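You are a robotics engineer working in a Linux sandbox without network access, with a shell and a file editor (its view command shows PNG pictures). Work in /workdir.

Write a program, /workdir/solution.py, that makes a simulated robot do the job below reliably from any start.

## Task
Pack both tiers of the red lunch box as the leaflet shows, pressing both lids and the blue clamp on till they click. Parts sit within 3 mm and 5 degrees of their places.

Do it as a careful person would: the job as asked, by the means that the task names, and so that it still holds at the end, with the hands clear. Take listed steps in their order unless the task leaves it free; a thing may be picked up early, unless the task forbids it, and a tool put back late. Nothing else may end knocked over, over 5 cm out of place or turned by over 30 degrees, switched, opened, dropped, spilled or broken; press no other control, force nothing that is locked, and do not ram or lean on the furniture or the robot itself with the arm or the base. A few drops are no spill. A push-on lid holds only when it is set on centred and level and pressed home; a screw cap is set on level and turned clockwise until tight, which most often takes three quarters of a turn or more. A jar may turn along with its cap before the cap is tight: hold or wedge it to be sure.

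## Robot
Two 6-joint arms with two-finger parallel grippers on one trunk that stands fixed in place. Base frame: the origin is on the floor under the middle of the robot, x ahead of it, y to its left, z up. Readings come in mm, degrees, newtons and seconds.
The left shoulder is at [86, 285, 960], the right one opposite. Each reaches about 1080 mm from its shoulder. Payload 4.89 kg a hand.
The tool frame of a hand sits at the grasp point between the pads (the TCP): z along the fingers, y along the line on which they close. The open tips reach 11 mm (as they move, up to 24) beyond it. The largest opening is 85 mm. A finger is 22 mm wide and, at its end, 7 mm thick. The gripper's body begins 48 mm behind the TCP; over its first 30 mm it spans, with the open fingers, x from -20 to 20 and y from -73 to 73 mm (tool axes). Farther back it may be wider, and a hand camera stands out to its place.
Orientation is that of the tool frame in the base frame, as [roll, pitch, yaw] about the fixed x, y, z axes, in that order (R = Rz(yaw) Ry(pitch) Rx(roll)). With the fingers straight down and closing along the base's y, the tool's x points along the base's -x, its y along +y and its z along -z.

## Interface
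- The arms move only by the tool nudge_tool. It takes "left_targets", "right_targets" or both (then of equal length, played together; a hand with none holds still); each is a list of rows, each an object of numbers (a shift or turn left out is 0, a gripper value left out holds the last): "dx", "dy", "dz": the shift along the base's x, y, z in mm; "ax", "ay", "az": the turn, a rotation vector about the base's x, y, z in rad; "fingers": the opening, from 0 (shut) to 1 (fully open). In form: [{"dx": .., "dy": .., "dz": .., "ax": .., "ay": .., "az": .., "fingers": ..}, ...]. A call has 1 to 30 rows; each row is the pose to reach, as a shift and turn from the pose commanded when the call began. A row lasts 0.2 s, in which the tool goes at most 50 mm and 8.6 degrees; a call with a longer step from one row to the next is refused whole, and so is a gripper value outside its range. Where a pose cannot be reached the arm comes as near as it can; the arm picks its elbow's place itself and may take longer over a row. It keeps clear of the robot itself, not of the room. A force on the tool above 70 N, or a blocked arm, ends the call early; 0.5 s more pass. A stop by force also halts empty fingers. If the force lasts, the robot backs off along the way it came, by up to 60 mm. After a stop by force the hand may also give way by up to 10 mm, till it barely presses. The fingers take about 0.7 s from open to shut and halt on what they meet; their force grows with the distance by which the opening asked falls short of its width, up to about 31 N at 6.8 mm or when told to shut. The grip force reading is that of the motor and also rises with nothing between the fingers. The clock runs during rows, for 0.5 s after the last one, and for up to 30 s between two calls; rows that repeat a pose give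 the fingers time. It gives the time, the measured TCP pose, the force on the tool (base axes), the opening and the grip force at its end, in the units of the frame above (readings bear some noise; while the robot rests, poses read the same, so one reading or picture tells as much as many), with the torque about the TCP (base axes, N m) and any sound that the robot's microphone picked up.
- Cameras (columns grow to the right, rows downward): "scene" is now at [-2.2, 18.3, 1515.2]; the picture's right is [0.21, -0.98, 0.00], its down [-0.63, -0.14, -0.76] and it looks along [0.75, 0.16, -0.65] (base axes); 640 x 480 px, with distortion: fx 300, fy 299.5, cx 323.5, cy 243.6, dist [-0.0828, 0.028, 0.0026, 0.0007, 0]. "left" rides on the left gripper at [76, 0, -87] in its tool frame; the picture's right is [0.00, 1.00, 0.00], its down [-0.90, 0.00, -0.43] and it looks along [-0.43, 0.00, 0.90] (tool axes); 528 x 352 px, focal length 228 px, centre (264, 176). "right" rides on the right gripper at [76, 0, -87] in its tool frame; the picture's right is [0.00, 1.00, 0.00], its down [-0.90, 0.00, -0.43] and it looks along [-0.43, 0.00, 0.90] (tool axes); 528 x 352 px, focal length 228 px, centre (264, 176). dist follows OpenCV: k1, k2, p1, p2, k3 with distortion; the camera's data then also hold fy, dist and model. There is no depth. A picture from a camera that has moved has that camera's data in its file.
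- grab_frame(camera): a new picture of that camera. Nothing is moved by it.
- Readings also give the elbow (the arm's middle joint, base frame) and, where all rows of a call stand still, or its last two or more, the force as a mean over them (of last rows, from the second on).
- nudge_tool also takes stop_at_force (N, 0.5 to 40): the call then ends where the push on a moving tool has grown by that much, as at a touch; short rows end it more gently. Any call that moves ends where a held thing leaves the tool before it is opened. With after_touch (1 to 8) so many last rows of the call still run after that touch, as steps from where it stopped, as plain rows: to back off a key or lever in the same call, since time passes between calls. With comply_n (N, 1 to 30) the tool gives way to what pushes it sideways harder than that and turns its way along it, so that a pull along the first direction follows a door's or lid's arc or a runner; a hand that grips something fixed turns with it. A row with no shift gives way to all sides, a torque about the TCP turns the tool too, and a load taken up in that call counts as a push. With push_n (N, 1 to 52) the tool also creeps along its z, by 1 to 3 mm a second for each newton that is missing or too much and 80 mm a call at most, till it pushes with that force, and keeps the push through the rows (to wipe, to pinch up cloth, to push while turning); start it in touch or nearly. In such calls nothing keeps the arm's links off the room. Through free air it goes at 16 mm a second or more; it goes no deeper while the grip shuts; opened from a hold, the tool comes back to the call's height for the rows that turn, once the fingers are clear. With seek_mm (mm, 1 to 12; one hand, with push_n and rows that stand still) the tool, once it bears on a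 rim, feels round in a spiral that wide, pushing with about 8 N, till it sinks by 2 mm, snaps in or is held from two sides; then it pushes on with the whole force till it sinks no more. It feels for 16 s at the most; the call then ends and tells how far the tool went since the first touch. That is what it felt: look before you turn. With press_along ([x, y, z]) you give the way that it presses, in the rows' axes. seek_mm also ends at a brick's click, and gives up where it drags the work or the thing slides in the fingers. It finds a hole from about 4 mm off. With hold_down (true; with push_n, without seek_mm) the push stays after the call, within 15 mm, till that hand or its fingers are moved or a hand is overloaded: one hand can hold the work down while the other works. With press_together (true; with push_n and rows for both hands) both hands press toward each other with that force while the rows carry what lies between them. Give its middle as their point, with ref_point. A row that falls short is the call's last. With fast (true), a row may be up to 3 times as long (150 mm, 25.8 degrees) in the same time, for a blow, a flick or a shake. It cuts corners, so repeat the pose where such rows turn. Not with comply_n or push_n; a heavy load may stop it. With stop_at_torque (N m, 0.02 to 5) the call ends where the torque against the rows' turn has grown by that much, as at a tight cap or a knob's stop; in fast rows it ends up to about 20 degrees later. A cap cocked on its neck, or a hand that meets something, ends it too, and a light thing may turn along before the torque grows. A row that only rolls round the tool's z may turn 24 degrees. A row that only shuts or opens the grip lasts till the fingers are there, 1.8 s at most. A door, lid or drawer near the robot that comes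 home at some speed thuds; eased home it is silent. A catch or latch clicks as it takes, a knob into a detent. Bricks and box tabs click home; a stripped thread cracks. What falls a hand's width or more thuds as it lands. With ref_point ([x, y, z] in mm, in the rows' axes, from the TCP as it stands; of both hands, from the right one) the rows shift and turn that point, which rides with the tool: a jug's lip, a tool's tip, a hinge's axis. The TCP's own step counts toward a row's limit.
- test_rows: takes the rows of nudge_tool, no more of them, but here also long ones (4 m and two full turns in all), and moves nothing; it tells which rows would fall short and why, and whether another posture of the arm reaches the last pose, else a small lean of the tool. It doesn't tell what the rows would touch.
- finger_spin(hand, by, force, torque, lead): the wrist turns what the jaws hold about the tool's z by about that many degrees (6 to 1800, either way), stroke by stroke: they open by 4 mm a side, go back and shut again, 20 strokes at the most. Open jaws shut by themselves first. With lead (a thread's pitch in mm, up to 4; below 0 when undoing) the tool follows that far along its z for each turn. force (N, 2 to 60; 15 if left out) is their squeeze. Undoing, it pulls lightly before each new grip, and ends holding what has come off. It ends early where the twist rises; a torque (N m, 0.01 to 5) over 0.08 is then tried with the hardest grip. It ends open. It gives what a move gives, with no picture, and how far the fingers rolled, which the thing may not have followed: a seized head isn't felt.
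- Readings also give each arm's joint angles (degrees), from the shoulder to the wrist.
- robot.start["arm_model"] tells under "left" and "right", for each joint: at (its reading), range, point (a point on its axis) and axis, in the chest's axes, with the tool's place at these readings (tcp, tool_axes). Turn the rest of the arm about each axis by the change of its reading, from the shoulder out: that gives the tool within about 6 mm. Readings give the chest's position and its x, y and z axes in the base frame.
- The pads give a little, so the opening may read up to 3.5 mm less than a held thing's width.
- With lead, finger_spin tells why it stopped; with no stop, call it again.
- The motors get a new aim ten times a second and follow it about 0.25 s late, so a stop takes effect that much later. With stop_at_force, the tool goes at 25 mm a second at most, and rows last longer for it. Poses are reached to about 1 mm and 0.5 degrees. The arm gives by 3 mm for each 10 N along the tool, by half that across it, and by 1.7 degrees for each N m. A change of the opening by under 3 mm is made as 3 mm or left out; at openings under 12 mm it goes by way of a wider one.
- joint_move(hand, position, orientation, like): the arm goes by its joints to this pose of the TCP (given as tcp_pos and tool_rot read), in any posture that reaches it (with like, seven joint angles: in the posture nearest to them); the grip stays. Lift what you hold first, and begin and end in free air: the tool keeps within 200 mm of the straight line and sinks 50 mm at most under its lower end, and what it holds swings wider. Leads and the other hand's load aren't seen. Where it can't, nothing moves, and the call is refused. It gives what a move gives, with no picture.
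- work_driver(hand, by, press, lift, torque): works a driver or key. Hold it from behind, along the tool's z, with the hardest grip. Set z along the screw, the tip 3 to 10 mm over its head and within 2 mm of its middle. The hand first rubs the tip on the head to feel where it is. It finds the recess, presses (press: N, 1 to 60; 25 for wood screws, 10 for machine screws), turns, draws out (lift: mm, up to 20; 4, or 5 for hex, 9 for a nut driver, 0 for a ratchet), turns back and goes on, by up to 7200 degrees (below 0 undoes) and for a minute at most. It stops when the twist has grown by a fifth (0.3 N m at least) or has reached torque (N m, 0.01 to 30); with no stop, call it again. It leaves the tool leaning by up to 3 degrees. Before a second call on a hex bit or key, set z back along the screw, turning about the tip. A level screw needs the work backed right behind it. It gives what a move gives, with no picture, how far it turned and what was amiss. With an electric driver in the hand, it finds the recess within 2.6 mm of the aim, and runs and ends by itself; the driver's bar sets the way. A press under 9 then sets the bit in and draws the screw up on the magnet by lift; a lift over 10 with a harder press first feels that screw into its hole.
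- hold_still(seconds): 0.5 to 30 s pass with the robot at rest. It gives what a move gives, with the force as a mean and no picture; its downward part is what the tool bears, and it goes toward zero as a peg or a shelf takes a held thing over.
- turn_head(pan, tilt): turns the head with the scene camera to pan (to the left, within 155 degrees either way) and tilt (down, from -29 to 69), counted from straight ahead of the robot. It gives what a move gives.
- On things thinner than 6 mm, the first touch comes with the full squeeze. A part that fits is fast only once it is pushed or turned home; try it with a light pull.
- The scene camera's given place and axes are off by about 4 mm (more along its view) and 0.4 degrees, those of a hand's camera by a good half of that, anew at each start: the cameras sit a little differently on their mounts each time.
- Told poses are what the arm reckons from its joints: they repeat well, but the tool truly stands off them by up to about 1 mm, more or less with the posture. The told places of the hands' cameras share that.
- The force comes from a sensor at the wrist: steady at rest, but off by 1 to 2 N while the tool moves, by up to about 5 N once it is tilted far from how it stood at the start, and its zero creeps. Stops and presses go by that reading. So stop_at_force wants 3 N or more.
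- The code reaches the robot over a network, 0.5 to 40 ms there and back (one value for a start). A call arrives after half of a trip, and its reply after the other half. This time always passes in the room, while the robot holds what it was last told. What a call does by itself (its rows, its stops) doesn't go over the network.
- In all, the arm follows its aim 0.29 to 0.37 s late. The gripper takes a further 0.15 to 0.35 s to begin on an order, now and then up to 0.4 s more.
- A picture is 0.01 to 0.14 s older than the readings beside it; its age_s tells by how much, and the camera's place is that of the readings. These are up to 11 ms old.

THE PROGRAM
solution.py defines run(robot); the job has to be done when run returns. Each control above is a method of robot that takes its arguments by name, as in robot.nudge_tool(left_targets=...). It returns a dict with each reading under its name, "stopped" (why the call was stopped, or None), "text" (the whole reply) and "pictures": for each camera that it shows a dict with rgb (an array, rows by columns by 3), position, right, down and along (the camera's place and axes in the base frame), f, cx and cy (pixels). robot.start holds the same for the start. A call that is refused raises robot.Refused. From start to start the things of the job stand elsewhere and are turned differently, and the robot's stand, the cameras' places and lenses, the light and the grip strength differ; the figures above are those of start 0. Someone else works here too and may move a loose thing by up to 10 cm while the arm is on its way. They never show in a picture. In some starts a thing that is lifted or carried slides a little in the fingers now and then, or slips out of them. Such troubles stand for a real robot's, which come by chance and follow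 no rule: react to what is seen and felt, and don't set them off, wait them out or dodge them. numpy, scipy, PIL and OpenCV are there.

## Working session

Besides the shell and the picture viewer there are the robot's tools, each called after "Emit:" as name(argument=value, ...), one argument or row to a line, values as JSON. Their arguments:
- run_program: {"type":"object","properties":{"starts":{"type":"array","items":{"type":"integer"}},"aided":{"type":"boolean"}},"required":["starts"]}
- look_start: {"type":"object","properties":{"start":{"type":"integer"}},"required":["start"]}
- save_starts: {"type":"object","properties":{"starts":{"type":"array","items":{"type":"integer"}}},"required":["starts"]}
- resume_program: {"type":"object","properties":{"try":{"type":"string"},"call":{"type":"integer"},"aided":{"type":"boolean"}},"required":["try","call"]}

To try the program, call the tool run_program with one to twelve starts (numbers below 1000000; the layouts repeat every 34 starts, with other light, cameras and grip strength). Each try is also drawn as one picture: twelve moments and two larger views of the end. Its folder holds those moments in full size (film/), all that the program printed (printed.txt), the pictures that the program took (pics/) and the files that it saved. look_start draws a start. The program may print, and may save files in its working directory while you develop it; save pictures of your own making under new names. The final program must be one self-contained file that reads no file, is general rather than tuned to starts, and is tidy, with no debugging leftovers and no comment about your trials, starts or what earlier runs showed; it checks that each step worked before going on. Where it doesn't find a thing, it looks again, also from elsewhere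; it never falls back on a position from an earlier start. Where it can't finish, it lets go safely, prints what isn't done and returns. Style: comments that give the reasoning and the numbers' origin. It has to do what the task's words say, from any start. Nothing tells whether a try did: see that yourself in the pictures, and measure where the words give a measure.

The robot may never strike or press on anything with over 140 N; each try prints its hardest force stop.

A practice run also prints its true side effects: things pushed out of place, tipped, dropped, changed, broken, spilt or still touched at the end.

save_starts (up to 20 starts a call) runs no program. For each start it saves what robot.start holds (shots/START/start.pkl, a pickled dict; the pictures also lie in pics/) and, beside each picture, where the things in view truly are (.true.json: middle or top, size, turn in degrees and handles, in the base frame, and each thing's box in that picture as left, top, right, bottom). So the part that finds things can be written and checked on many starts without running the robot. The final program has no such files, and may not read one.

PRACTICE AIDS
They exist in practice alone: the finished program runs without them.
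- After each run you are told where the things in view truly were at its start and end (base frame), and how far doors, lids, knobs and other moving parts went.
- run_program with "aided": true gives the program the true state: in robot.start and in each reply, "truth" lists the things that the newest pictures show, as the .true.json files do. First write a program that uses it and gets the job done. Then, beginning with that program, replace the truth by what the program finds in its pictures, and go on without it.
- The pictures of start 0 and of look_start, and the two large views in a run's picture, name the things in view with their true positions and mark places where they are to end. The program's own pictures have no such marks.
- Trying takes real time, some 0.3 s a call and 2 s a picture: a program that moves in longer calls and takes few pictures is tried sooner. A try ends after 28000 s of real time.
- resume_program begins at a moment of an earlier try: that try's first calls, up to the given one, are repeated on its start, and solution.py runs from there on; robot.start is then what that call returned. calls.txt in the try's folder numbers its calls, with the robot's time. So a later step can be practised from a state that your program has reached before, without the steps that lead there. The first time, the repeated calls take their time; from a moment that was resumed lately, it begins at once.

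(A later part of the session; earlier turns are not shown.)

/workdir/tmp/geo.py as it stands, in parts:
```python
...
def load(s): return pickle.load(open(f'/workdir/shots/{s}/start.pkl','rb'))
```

View /workdir/tmp/a.png

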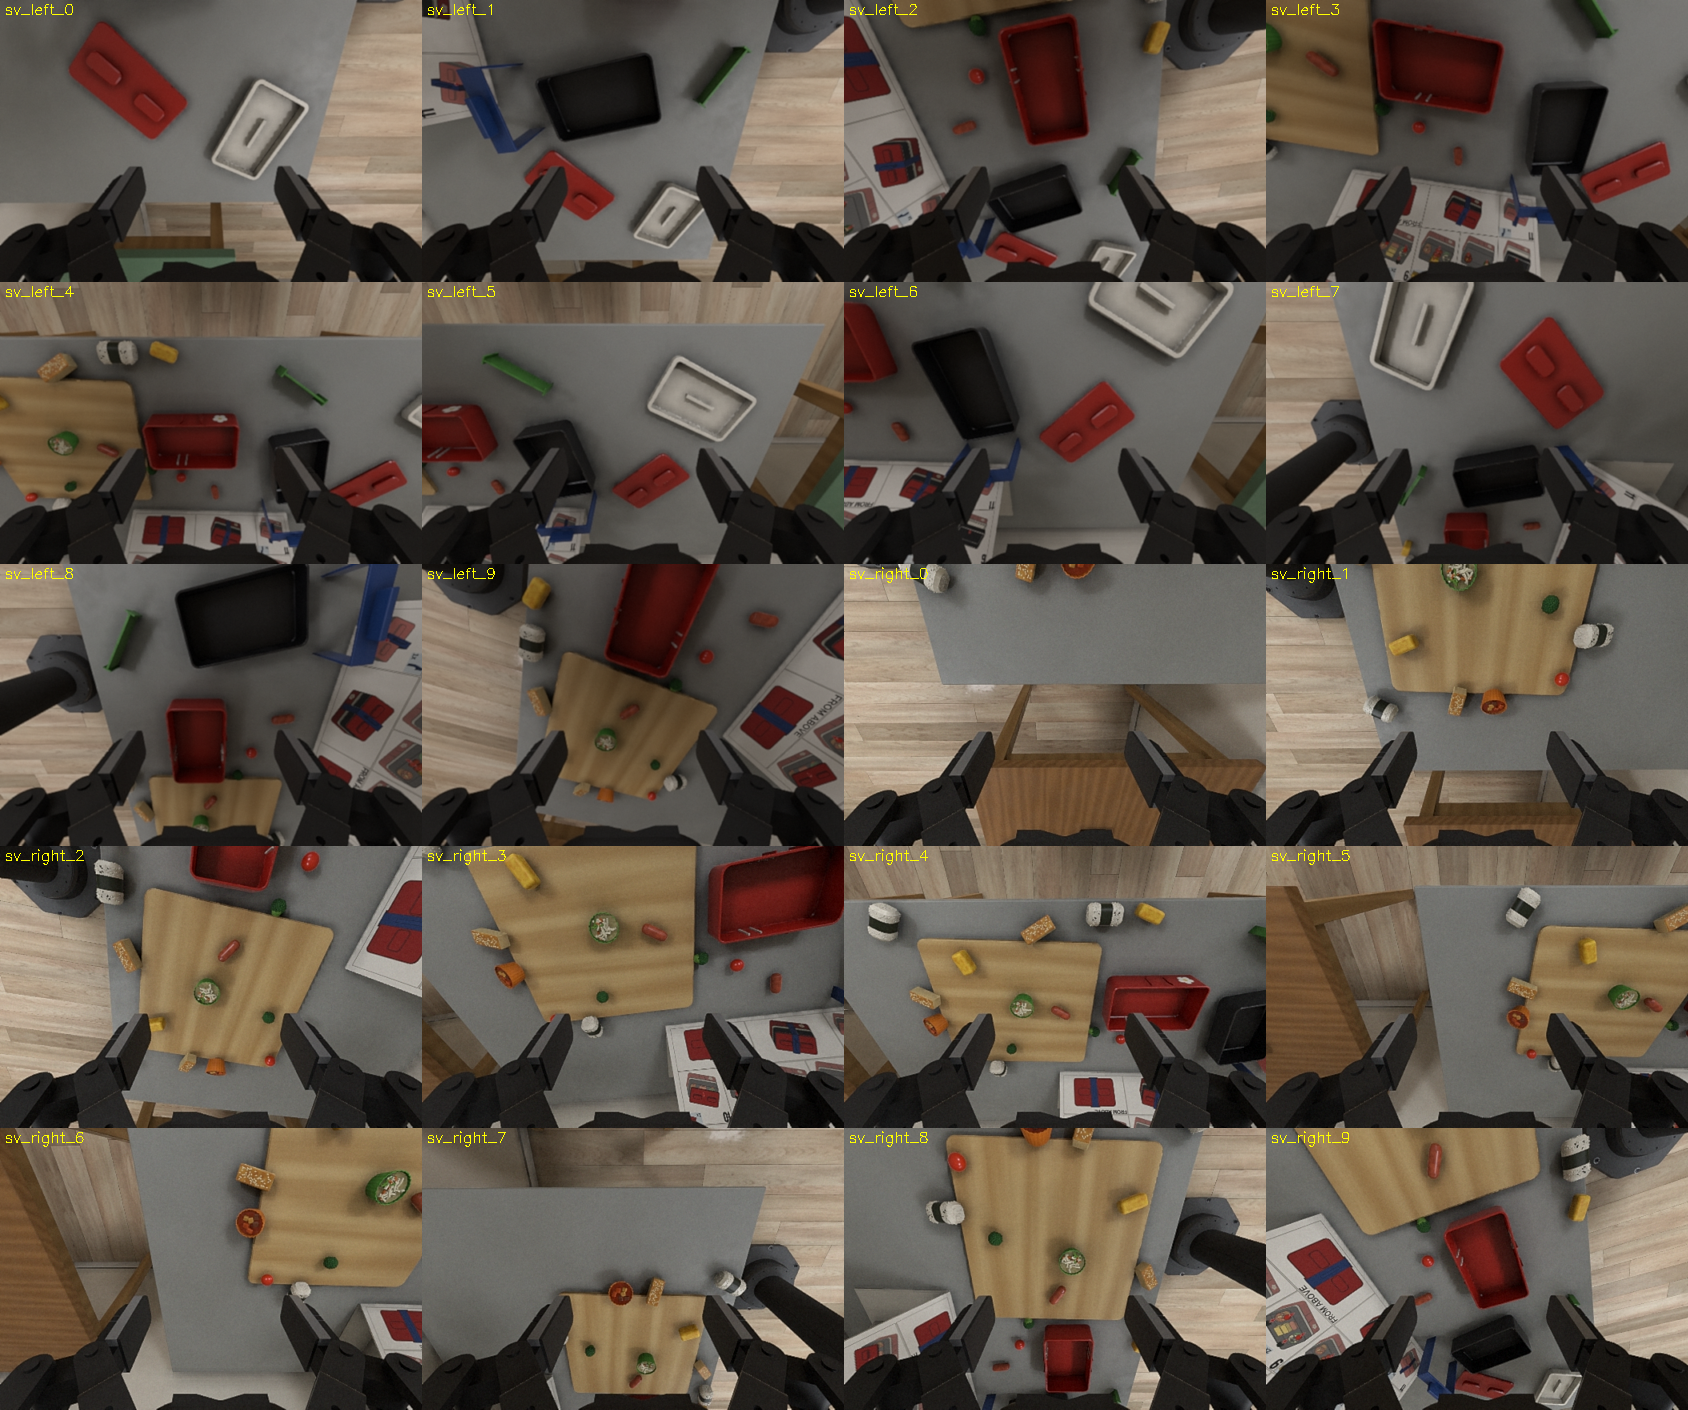

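View /workdir/tmp/b.png

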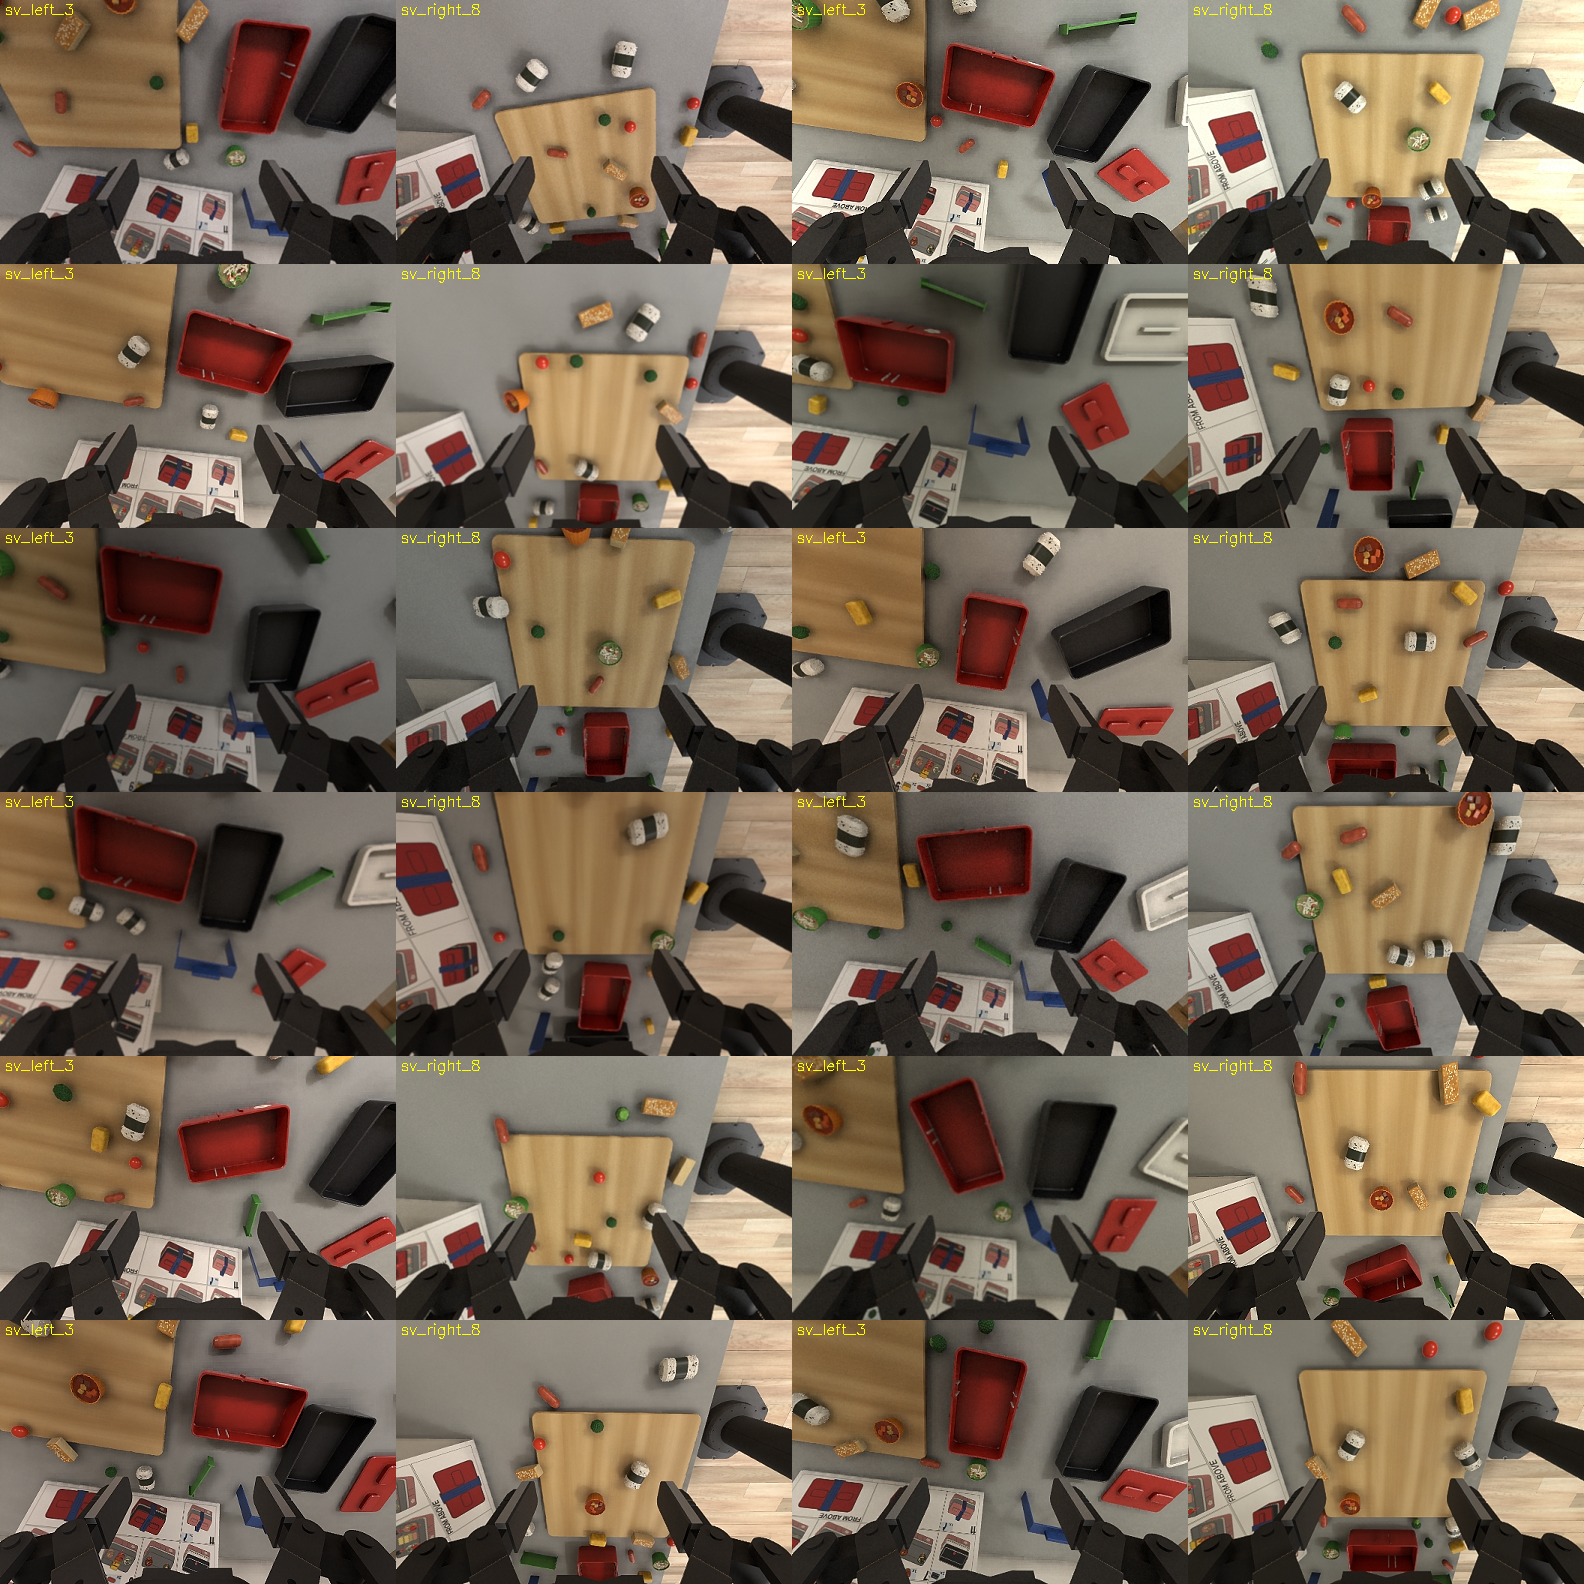

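```bash
cd /workdir; cat > dev/meas.py <<'E'
# development only: parametric multi-view fit to measure the parts
import numpy as np, cv2, pickle, glob
from scipy.spatial.transform import Rotation as Rot
from scipy.optimize import least_squares
def rr(L,W,r,zs,n=5,c=(0,0)):
    o=[]
    for z in np.atleast_1d(zs):
      for sx,sy,a0 in [(1,1,0),(-1,1,90),(-1,-1,180),(1,-1,270)]:
        for a in np.radians(np.linspace(a0,a0+90,n)): o.append([c[0]+sx*(L/2-r)+r*np.cos(a),c[1]+sy*(W/2-r)+r*np.sin(a),z])
    return np.array(o)
def bx(x0,x1,y0,y1,z0,z1): return np.array([[x,y,z] for x in (x0,x1) for y in (y0,y1) for z in (z0,z1)],float)
def cam(p,e):
    M=np.array([p['right'],p['down'],p['along']]); 
    return Rot.from_rotvec(e[:3]/200).as_matrix()@M, np.array(p['position'])+M.T@e[3:6]
def proj(p,e,X):
    M,o=cam(p,e); Y=(X-o)@M.T; f=p['f']*(1+(e[6]/200 if len(e)>6 else 0))
    return Y[:,:2]/Y[:,2:]*f+[p['cx']-.5,p['cy']-.5]
def place(X,q): return X@Rot.from_euler('z',q[2],degrees=True).as_matrix().T+[q[0],q[1],730]
def fmask(ps):
    g=np.percentile(np.array([p['rgb'].mean(2) for p in ps]),85,axis=0)
    return cv2.erode((g>105).astype(np.uint8),np.ones((7,7)))
def sil(p,e,pieces,mask):
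    # samples as (piece, i, j, t), normals
    uvs=[proj(p,e,X) for X in pieces]; hs=[cv2.convexHull(u.astype(np.float32),returnPoints=False)[:,0] for u in uvs]
    S=[];N=[];U=[]; off=np.cumsum([0]+[len(X) for X in pieces])
    for k,(u,h) in enumerate(zip(uvs,hs)):
        c=u[h].mean(0)
        for i,j in zip(h,np.roll(h,-1)):
            d=u[j]-u[i]; l=np.linalg.norm(d)
            if l<1.5: continue
            n=np.array([d[1],-d[0]])/l
            if n@(u[i]-c)<0: n=-n
            m=max(1,int(l/3))
            for t in (np.arange(m)+.5)/m:
                q=u[i]+t*d
                if not(5<q[0]<522 and 5<q[1]<346) or not mask[int(q[1]),int(q[0])]: continue
                if any(kk!=k and cv2.pointPolygonTest(uvs[kk][hs[kk]].astype(np.float32),tuple(q+n*2),True)>-1 for kk in range(len(pieces))): continue
                S.append((off[k]+i,off[k]+j,t));N.append(n);U.append(q)
    return np.array(S),np.array(N),np.array(U)
def edge(p,U,N,K,wl):
    t=np.arange(-K-1,K+1.01,.5); im=p['rgb'].astype(np.float32); T=N[:,::-1]*[1,-1]
    C=0
    for s in (-1,0,1):
        Q=(U[:,None]+t[None,:,None]*N[:,None]+s*T[:,None]).astype(np.float32)
        C=C+cv2.remap(im,Q[...,0],Q[...,1],cv2.INTER_LINEAR)/3
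    D=C[:,2:]-C[:,:-2]; t=t[1:-1]
    G=np.sqrt(wl*D.mean(2)**2+(D[...,0]-D[...,1])**2+(D[...,:2].mean(2)-D[...,2])**2)
    i=np.argmax((G*np.exp(-.5*(t/K)**2))[:,1:-1],1)+1; r=np.arange(len(U)); a,b,c=G[r,i-1],G[r,i],G[r,i+1]
    ok=(b>=a)&(b>=c)&(b>6)
    return t[i]+.25*(a-c)/np.minimum(a-2*b+c,-1e-6)*ok,ok
def fit(jobs,x0,mask,Ks=(12,8,6,4,3,2,2,2),prior=None,verbose=True):
    # jobs: (pic, fn(x)->pieces in world, wl); x is a dict
    keys=[k for k in x0 if not k.startswith('_')]; x=dict(x0)
    E=lambda x:np.array([x[f'e{i}'] for i in range(7)])
    for K in Ks:
        obs=[]
        for p,fn,wl in jobs:
            S,N,U=sil(p,E(x),fn(x),mask)
            if len(S)==0: continue
            d,ok=edge(p,U,N,K,wl); obs.append((p,fn,S[ok],N[ok],(U+N*d[:,None])[ok]))
        def res(v):
            y=dict(x); y.update(zip(keys,v)); o=[]; cache={}
            for p,fn,S,N,U in obs:
                if fn not in cache: cache[fn]=np.vstack(fn(y))
                V=cache[fn]; X=V[S[:,0].astype(int)]*(1-S[:,2:])+V[S[:,1].astype(int)]*S[:,2:]
                o.append(((proj(p,E(y),X)-U)*N).sum(1))
            return np.concatenate(o+[(v-np.array([x0[k] for k in keys]))*np.array([(prior or {}).get(k,.05) for k in keys])])
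        r=least_squares(res,[x[k] for k in keys],loss='cauchy',f_scale=K/6,max_nfev=12); x.update(zip(keys,r.x))
    if verbose: print('n',len(r.fun),'mad',np.median(abs(r.fun)).round(3),' '.join(f'{k}={x[k]:.2f}' for k in keys))
    return x
def draw(p,e,pieces,S=3,loops=()):
    im=cv2.resize((255*(p['rgb']/255.)**.75).astype(np.uint8),None,fx=S,fy=S,interpolation=cv2.INTER_CUBIC); allu=[]
    for X in list(pieces)+list(loops):
        u=(proj(p,e,X)+.5)*S-.5; allu.append(u)
        h=cv2.convexHull((u*16).astype(np.int32)); cv2.polylines(im,[h],True,(0,255,255),1,cv2.LINE_AA,4)
    return im,np.vstack(allu)
def sheet(items,out,cols=3,size=520):
    ims=[]
    for im,u in items:
        c=(u.min(0)+u.max(0))/2; h=(u.max(0)-u.min(0)).max()/2+20
        A=np.array([[size/2/h,0,size/2-c[0]*size/2/h],[0,size/2/h,size/2-c[1]*size/2/h]]); ims.append(cv2.warpAffine(im,A,(size,size),flags=cv2.INTER_AREA))
    while len(ims)%cols: ims.append(ims[0]*0)
    cv2.imwrite(out,np.vstack([np.hstack(ims[i:i+cols]) for i in range(0,len(ims),cols)])[:,:,::-1])
E
cat > dev/m1.py <<'E'
from meas import *
d='../runs/006_start28/'
G={n:[pickle.load(open(f,'rb')) for f in sorted(glob.glob(d+n+'_*.pkl'))] for n in ['white','red','clamp','tier','box','div']}
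mask=fmask(sum(G.values(),[]))
x={f'e{i}':0. for i in range(7)}; x['e5']=-4
Q=lambda x,n:(x[n+'x'],x[n+'y'],x[n+'a'])
box=lambda x:[place(rr(172,104,x['br'],[x['bz0'],46]),Q(x,'b'))]
x.update(bx=877,by=95,ba=52,br=12,bz0=0.)
div=lambda x:[place(P,Q(x,'d')) for P in [bx(-x['dt']/2,x['dt']/2,-48.5,48.5,0,x['dh']),bx(-7,7,48.5-x['de'],48.5,0,34),bx(-7,7,-48.5,-48.5+x['de'],0,34)]]
x.update(dx=708,dy=102,da=119,dt=2,dh=34,de=2)
J=[(p,box,.1) for p in G['box']]+[(p,div,.1) for p in G['div']]
x=fit(J,x,mask,prior={'e6':30})
tier=lambda x:[place(rr(x['tL'],x['tW'],x['tr'],[x['tz0'],x['tz1']]),Q(x,'t'))]
x.update(tx=815,ty=330,ta=172,tr=12,tz0=2,tz1=46,tL=172,tW=104)
white=lambda x:[place(rr(x['wL'],x['wW'],x['wr'],[x['wz0'],x['wz1']]),Q(x,'w'))]
x.update(wx=637,wy=399,wa=83,wr=12,wz0=8,wz1=20,wL=172,wW=104)
red=lambda x:[place(rr(x['rL'],x['rW'],x['rr'],[x['rz0'],x['rz1']]),Q(x,'r'))]
x.update(rx=809,ry=570,ra=40,rr=12,rz0=4,rz1=8,rL=172,rW=104)
def clamp(x):
    w=x['cw']/2; L=x['cL']/2; H=x['cH']
    return [place(P,Q(x,'c')) for P in [bx(-w,w,L-x['ct'],L,0,H),bx(-w,w,-L,-L+x['ct'],0,H),bx(-w,w,-L,L,H-x['ct2'],H),bx(-x['chw']/2,x['chw']/2,-x['chl']/2,x['chl']/2,H,x['cH2'])]]
x.update(cx=950,cy=345,ca=3,cw=28,cL=111,cH=88,ct=2.5,ct2=3,chw=8,chl=50,cH2=100)
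E=np.array([x[f'e{i}'] for i in range(7)])
if __name__=='__main__':
    sheet([draw(G[n][1],E,f(x)) for n,f in [('box',box),('div',div),('tier',tier),('white',white),('red',red),('clamp',clamp)]],'../tmp/a.png',3,400)
E
cd dev; python3 m1.py
```

```text
n 1273 mad 0.154 e0=0.87 e1=0.68 e2=-0.54 e3=-0.34 e4=-2.14 e5=-3.55 e6=0.00 bx=878.16 by=94.69 ba=51.16 br=11.65 bz0=1.67 dx=709.04 dy=101.86 da=118.51 dt=2.10 dh=34.92 de=2.12
```

View /workdir/tmp/a.png

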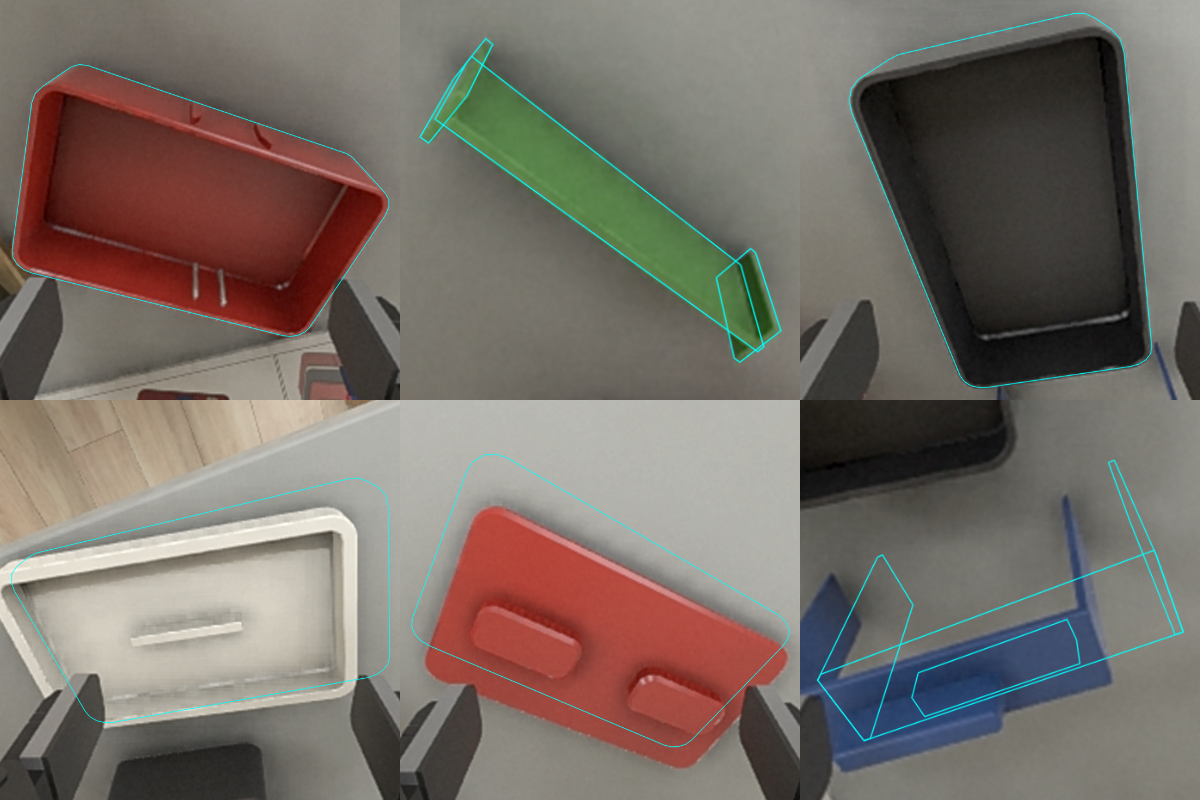

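```bash
cd /workdir/dev; cat >> m1.py <<'E'
    def sub(x,free,J,Ks):
        pr={k:1000 for k in x if k not in free}; return fit(J,x,mask,Ks,pr,False)
    x.update(wx=645,wy=385,wa=83,rx=824,ry=568,ra=43,cx=962,cy=325,ca=3)
    Js={'t':[(p,tier,1) for p in G['tier']],'w':[(p,white,1) for p in G['white']],'r':[(p,red,.1) for p in G['red']],'c':[(p,clamp,.05) for p in G['clamp']]}
    for n,j in Js.items(): x=sub(x,[n+'x',n+'y',n+'a'],j,(20,16,12,8,5))
    x=fit(J+sum(Js.values(),[]),x,mask,(6,4,3,2,2,2),prior={'e6':30})
    pickle.dump(x,open('../tmp/x.pkl','wb'))
    E=np.array([x[f'e{i}'] for i in range(7)])
    sheet([draw(G[n][i],E,f(x),4) for n,f,i in [('tier',tier,3),('white',white,3),('white',white,5),('red',red,3),('clamp',clamp,3),('clamp',clamp,1)]],'../tmp/a.png',3,560)
E
python3 m1.py
```

```text
n 1273 mad 0.154 e0=0.87 e1=0.68 e2=-0.54 e3=-0.34 e4=-2.14 e5=-3.55 e6=0.00 bx=878.16 by=94.69 ba=51.16 br=11.65 bz0=1.67 dx=709.04 dy=101.86 da=118.51 dt=2.10 dh=34.92 de=2.12
n 5144 mad 0.142 e0=0.26 e1=0.55 e2=-0.20 e3=-0.52 e4=-1.43 e5=-3.57 e6=-0.00 bx=878.18 by=94.69 ba=51.27 br=11.79 bz0=1.67 dx=709.13 dy=101.89 da=118.61 dt=2.00 dh=35.42 de=2.21 tx=815.97 ty=329.58 ta=171.75 tr=12.10 tz0=7.49 tz1=46.04 tL=171.76 tW=103.74 wx=640.26 wy=382.76 wa=79.84 wr=11.51 wz0=6.81 wz1=21.17 wL=171.86 wW=103.88 rx=826.89 ry=565.49 ra=42.54 rr=11.63 rz0=7.13 rz1=9.61 rL=171.76 rW=103.73 cx=952.21 cy=321.15 ca=-0.83 cw=27.72 cL=110.92 cH=95.16 ct=2.35 ct2=2.06 chw=10.30 chl=50.00 cH2=106.12
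```

View /workdir/tmp/a.png

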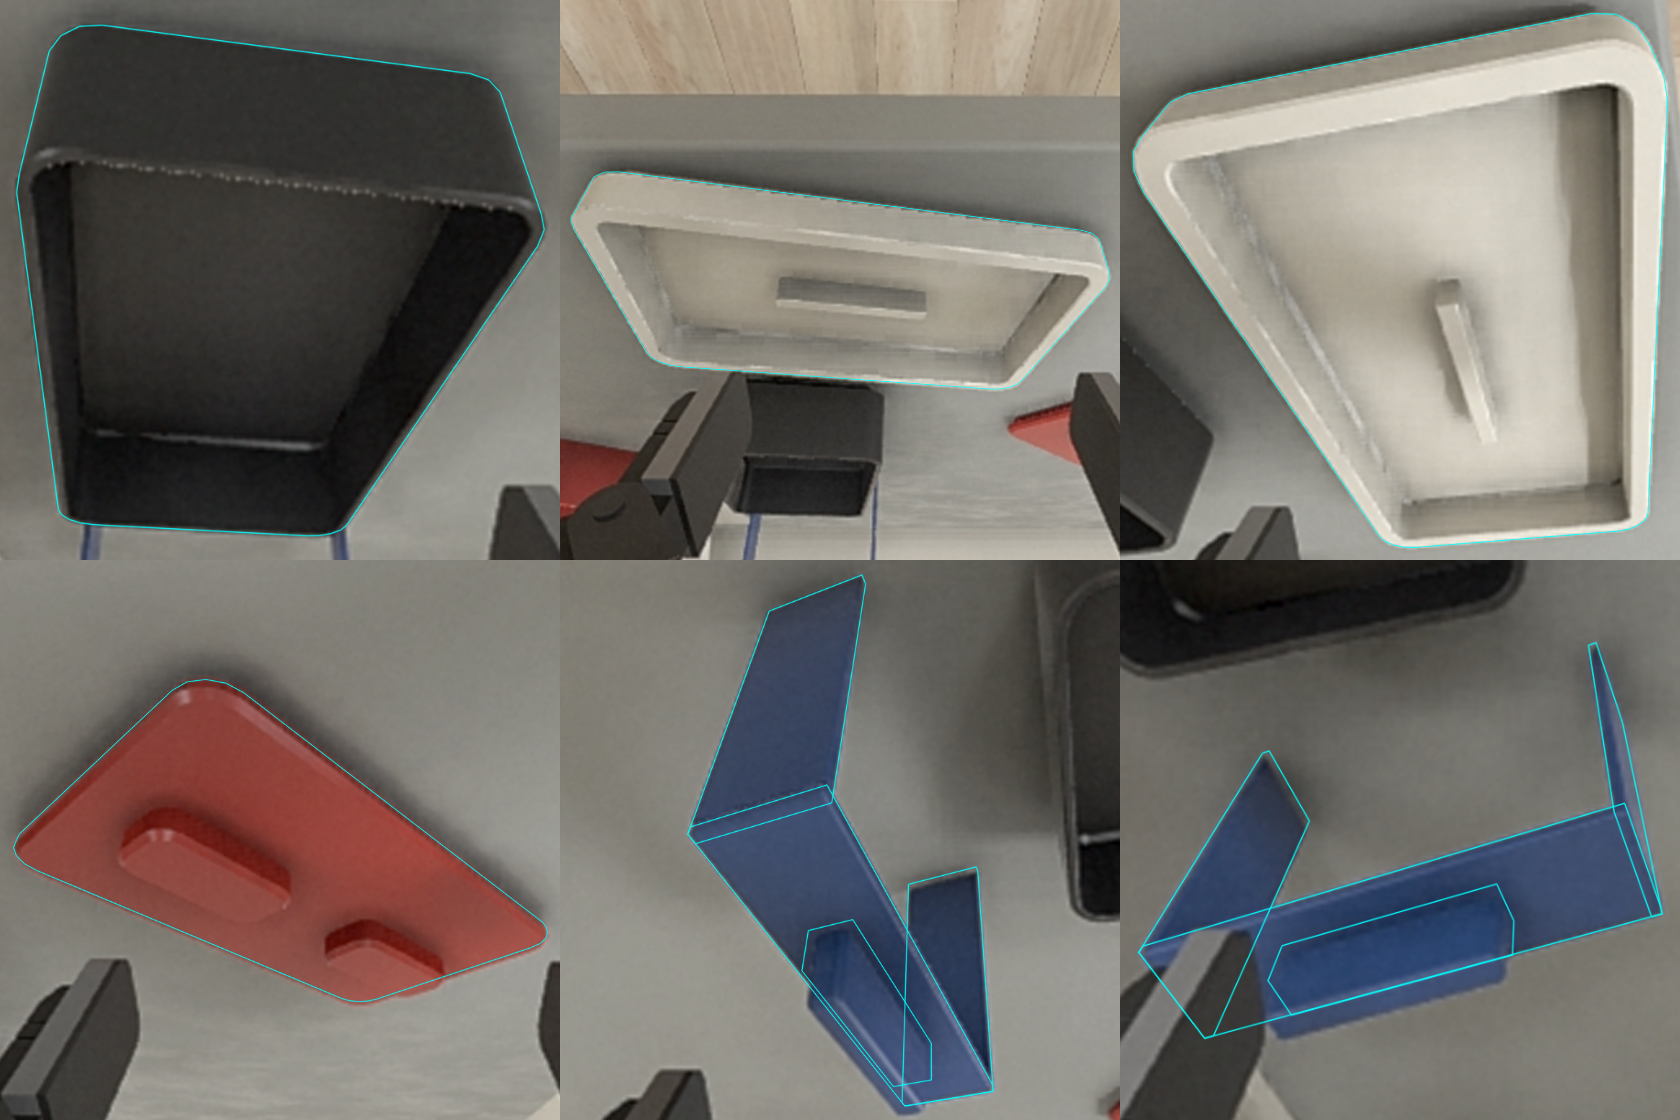

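```bash
cd /workdir/dev; cat > m2.py <<'E'
from meas import *
d='../runs/006_start28/'
G={n:[pickle.load(open(f,'rb')) for f in sorted(glob.glob(d+n+'_*.pkl'))] for n in ['white','red','clamp','tier','box','div']}
mask=fmask(sum(G.values(),[]))
x=pickle.load(open('../tmp/x.pkl','rb')); E=np.array([x[f'e{i}'] for i in range(7)])
Q=lambda x,n:(x[n+'x'],x[n+'y'],x[n+'a'])
def sub(new,J,Ks=(4,3,2,2,1.5)):
    y={('_'+k if k[0]!='e' or k in new else k):v for k,v in x.items() if k[0]=='e'}; y.update(new)
    y=fit(J,y,mask,Ks,{f'e{i}':1000 for i in range(7)},False); print({k:round(float(y[k]),2) for k in new}); return y
out=[]
def do(n,c,new,f,views,wl=1,**k):
    fn=lambda y:[place(P,Q(x,c)) for P in f(y)]
    y=sub(new,[(p,fn,wl) for p in G[n]],**k)
    for v in views: out.append(draw(G[n][v],E,fn(y),4))
do('white','w',dict(L=56,W=5,z=12.),lambda y:[bx(-y['L']/2,y['L']/2,-y['W']/2,y['W']/2,y['z'],y['z']+.01)],[3,5])
do('white','w',dict(L=157,W=89,z=21.,r=5),lambda y:[rr(y['L'],y['W'],y['r'],y['z'])],[])
do('white','w',dict(L=157,W=89,z=3.,r=5),lambda y:[rr(y['L'],y['W'],y['r'],y['z'])],[2])
do('red','r',dict(L=52,W=26,z=17.,c=42.,r=7),lambda y:[rr(y['L'],y['W'],y['r'],y['z'],c=(s*y['c'],0)) for s in (1,-1)],[3])
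do('clamp','c',dict(L=50,W=8,z=112.),lambda y:[bx(-y['W']/2,y['W']/2,-y['L']/2,y['L']/2,95,y['z'])],[3])
do('tier','t',dict(z=9.),lambda y:[rr(166,98,9,y['z'])],[3,0],Ks=(3,2,2))
do('box','b',dict(z=3.),lambda y:[rr(166,98,9,y['z'])],[3],Ks=(3,2,2))
for s,vs in ((1,[1,2]),(-1,[3,4])):
    fn=lambda y:[place(bx(c-1,c+1,s*47,s*49,3,y['z']),Q(x,'b')) for c in (y['a'],y['b'])]
    Gs=[G['box'][v] for v in vs]+([G['box'][0]] if s==1 else [G['box'][5]])
    y=sub(dict(a=17.,b=34.,z=37.),[(p,fn,1) for p in Gs],(3,2,2,1.5))
out.append(draw(G['box'][3],E,fn(y),8))
sheet(out,'../tmp/a.png',3,500)
E
python3 m2.py
```

```text
{'L': 59.28, 'W': 5.76, 'z': 14.7}
{'L': 158.89, 'W': 90.94, 'z': 21.21, 'r': 5.58}
{'L': 159.49, 'W': 91.57, 'z': 2.35, 'r': 3.92}
{'L': 52.22, 'W': 26.17, 'z': 20.89, 'c': 42.46, 'r': 8.05}
{'L': 48.84, 'W': 7.13, 'z': 114.97}
{'z': 10.59}
{'z': 2.47}
{'a': 17.88, 'b': 34.22, 'z': 33.95}
{'a': 16.8, 'b': 34.14, 'z': 38.39}
```

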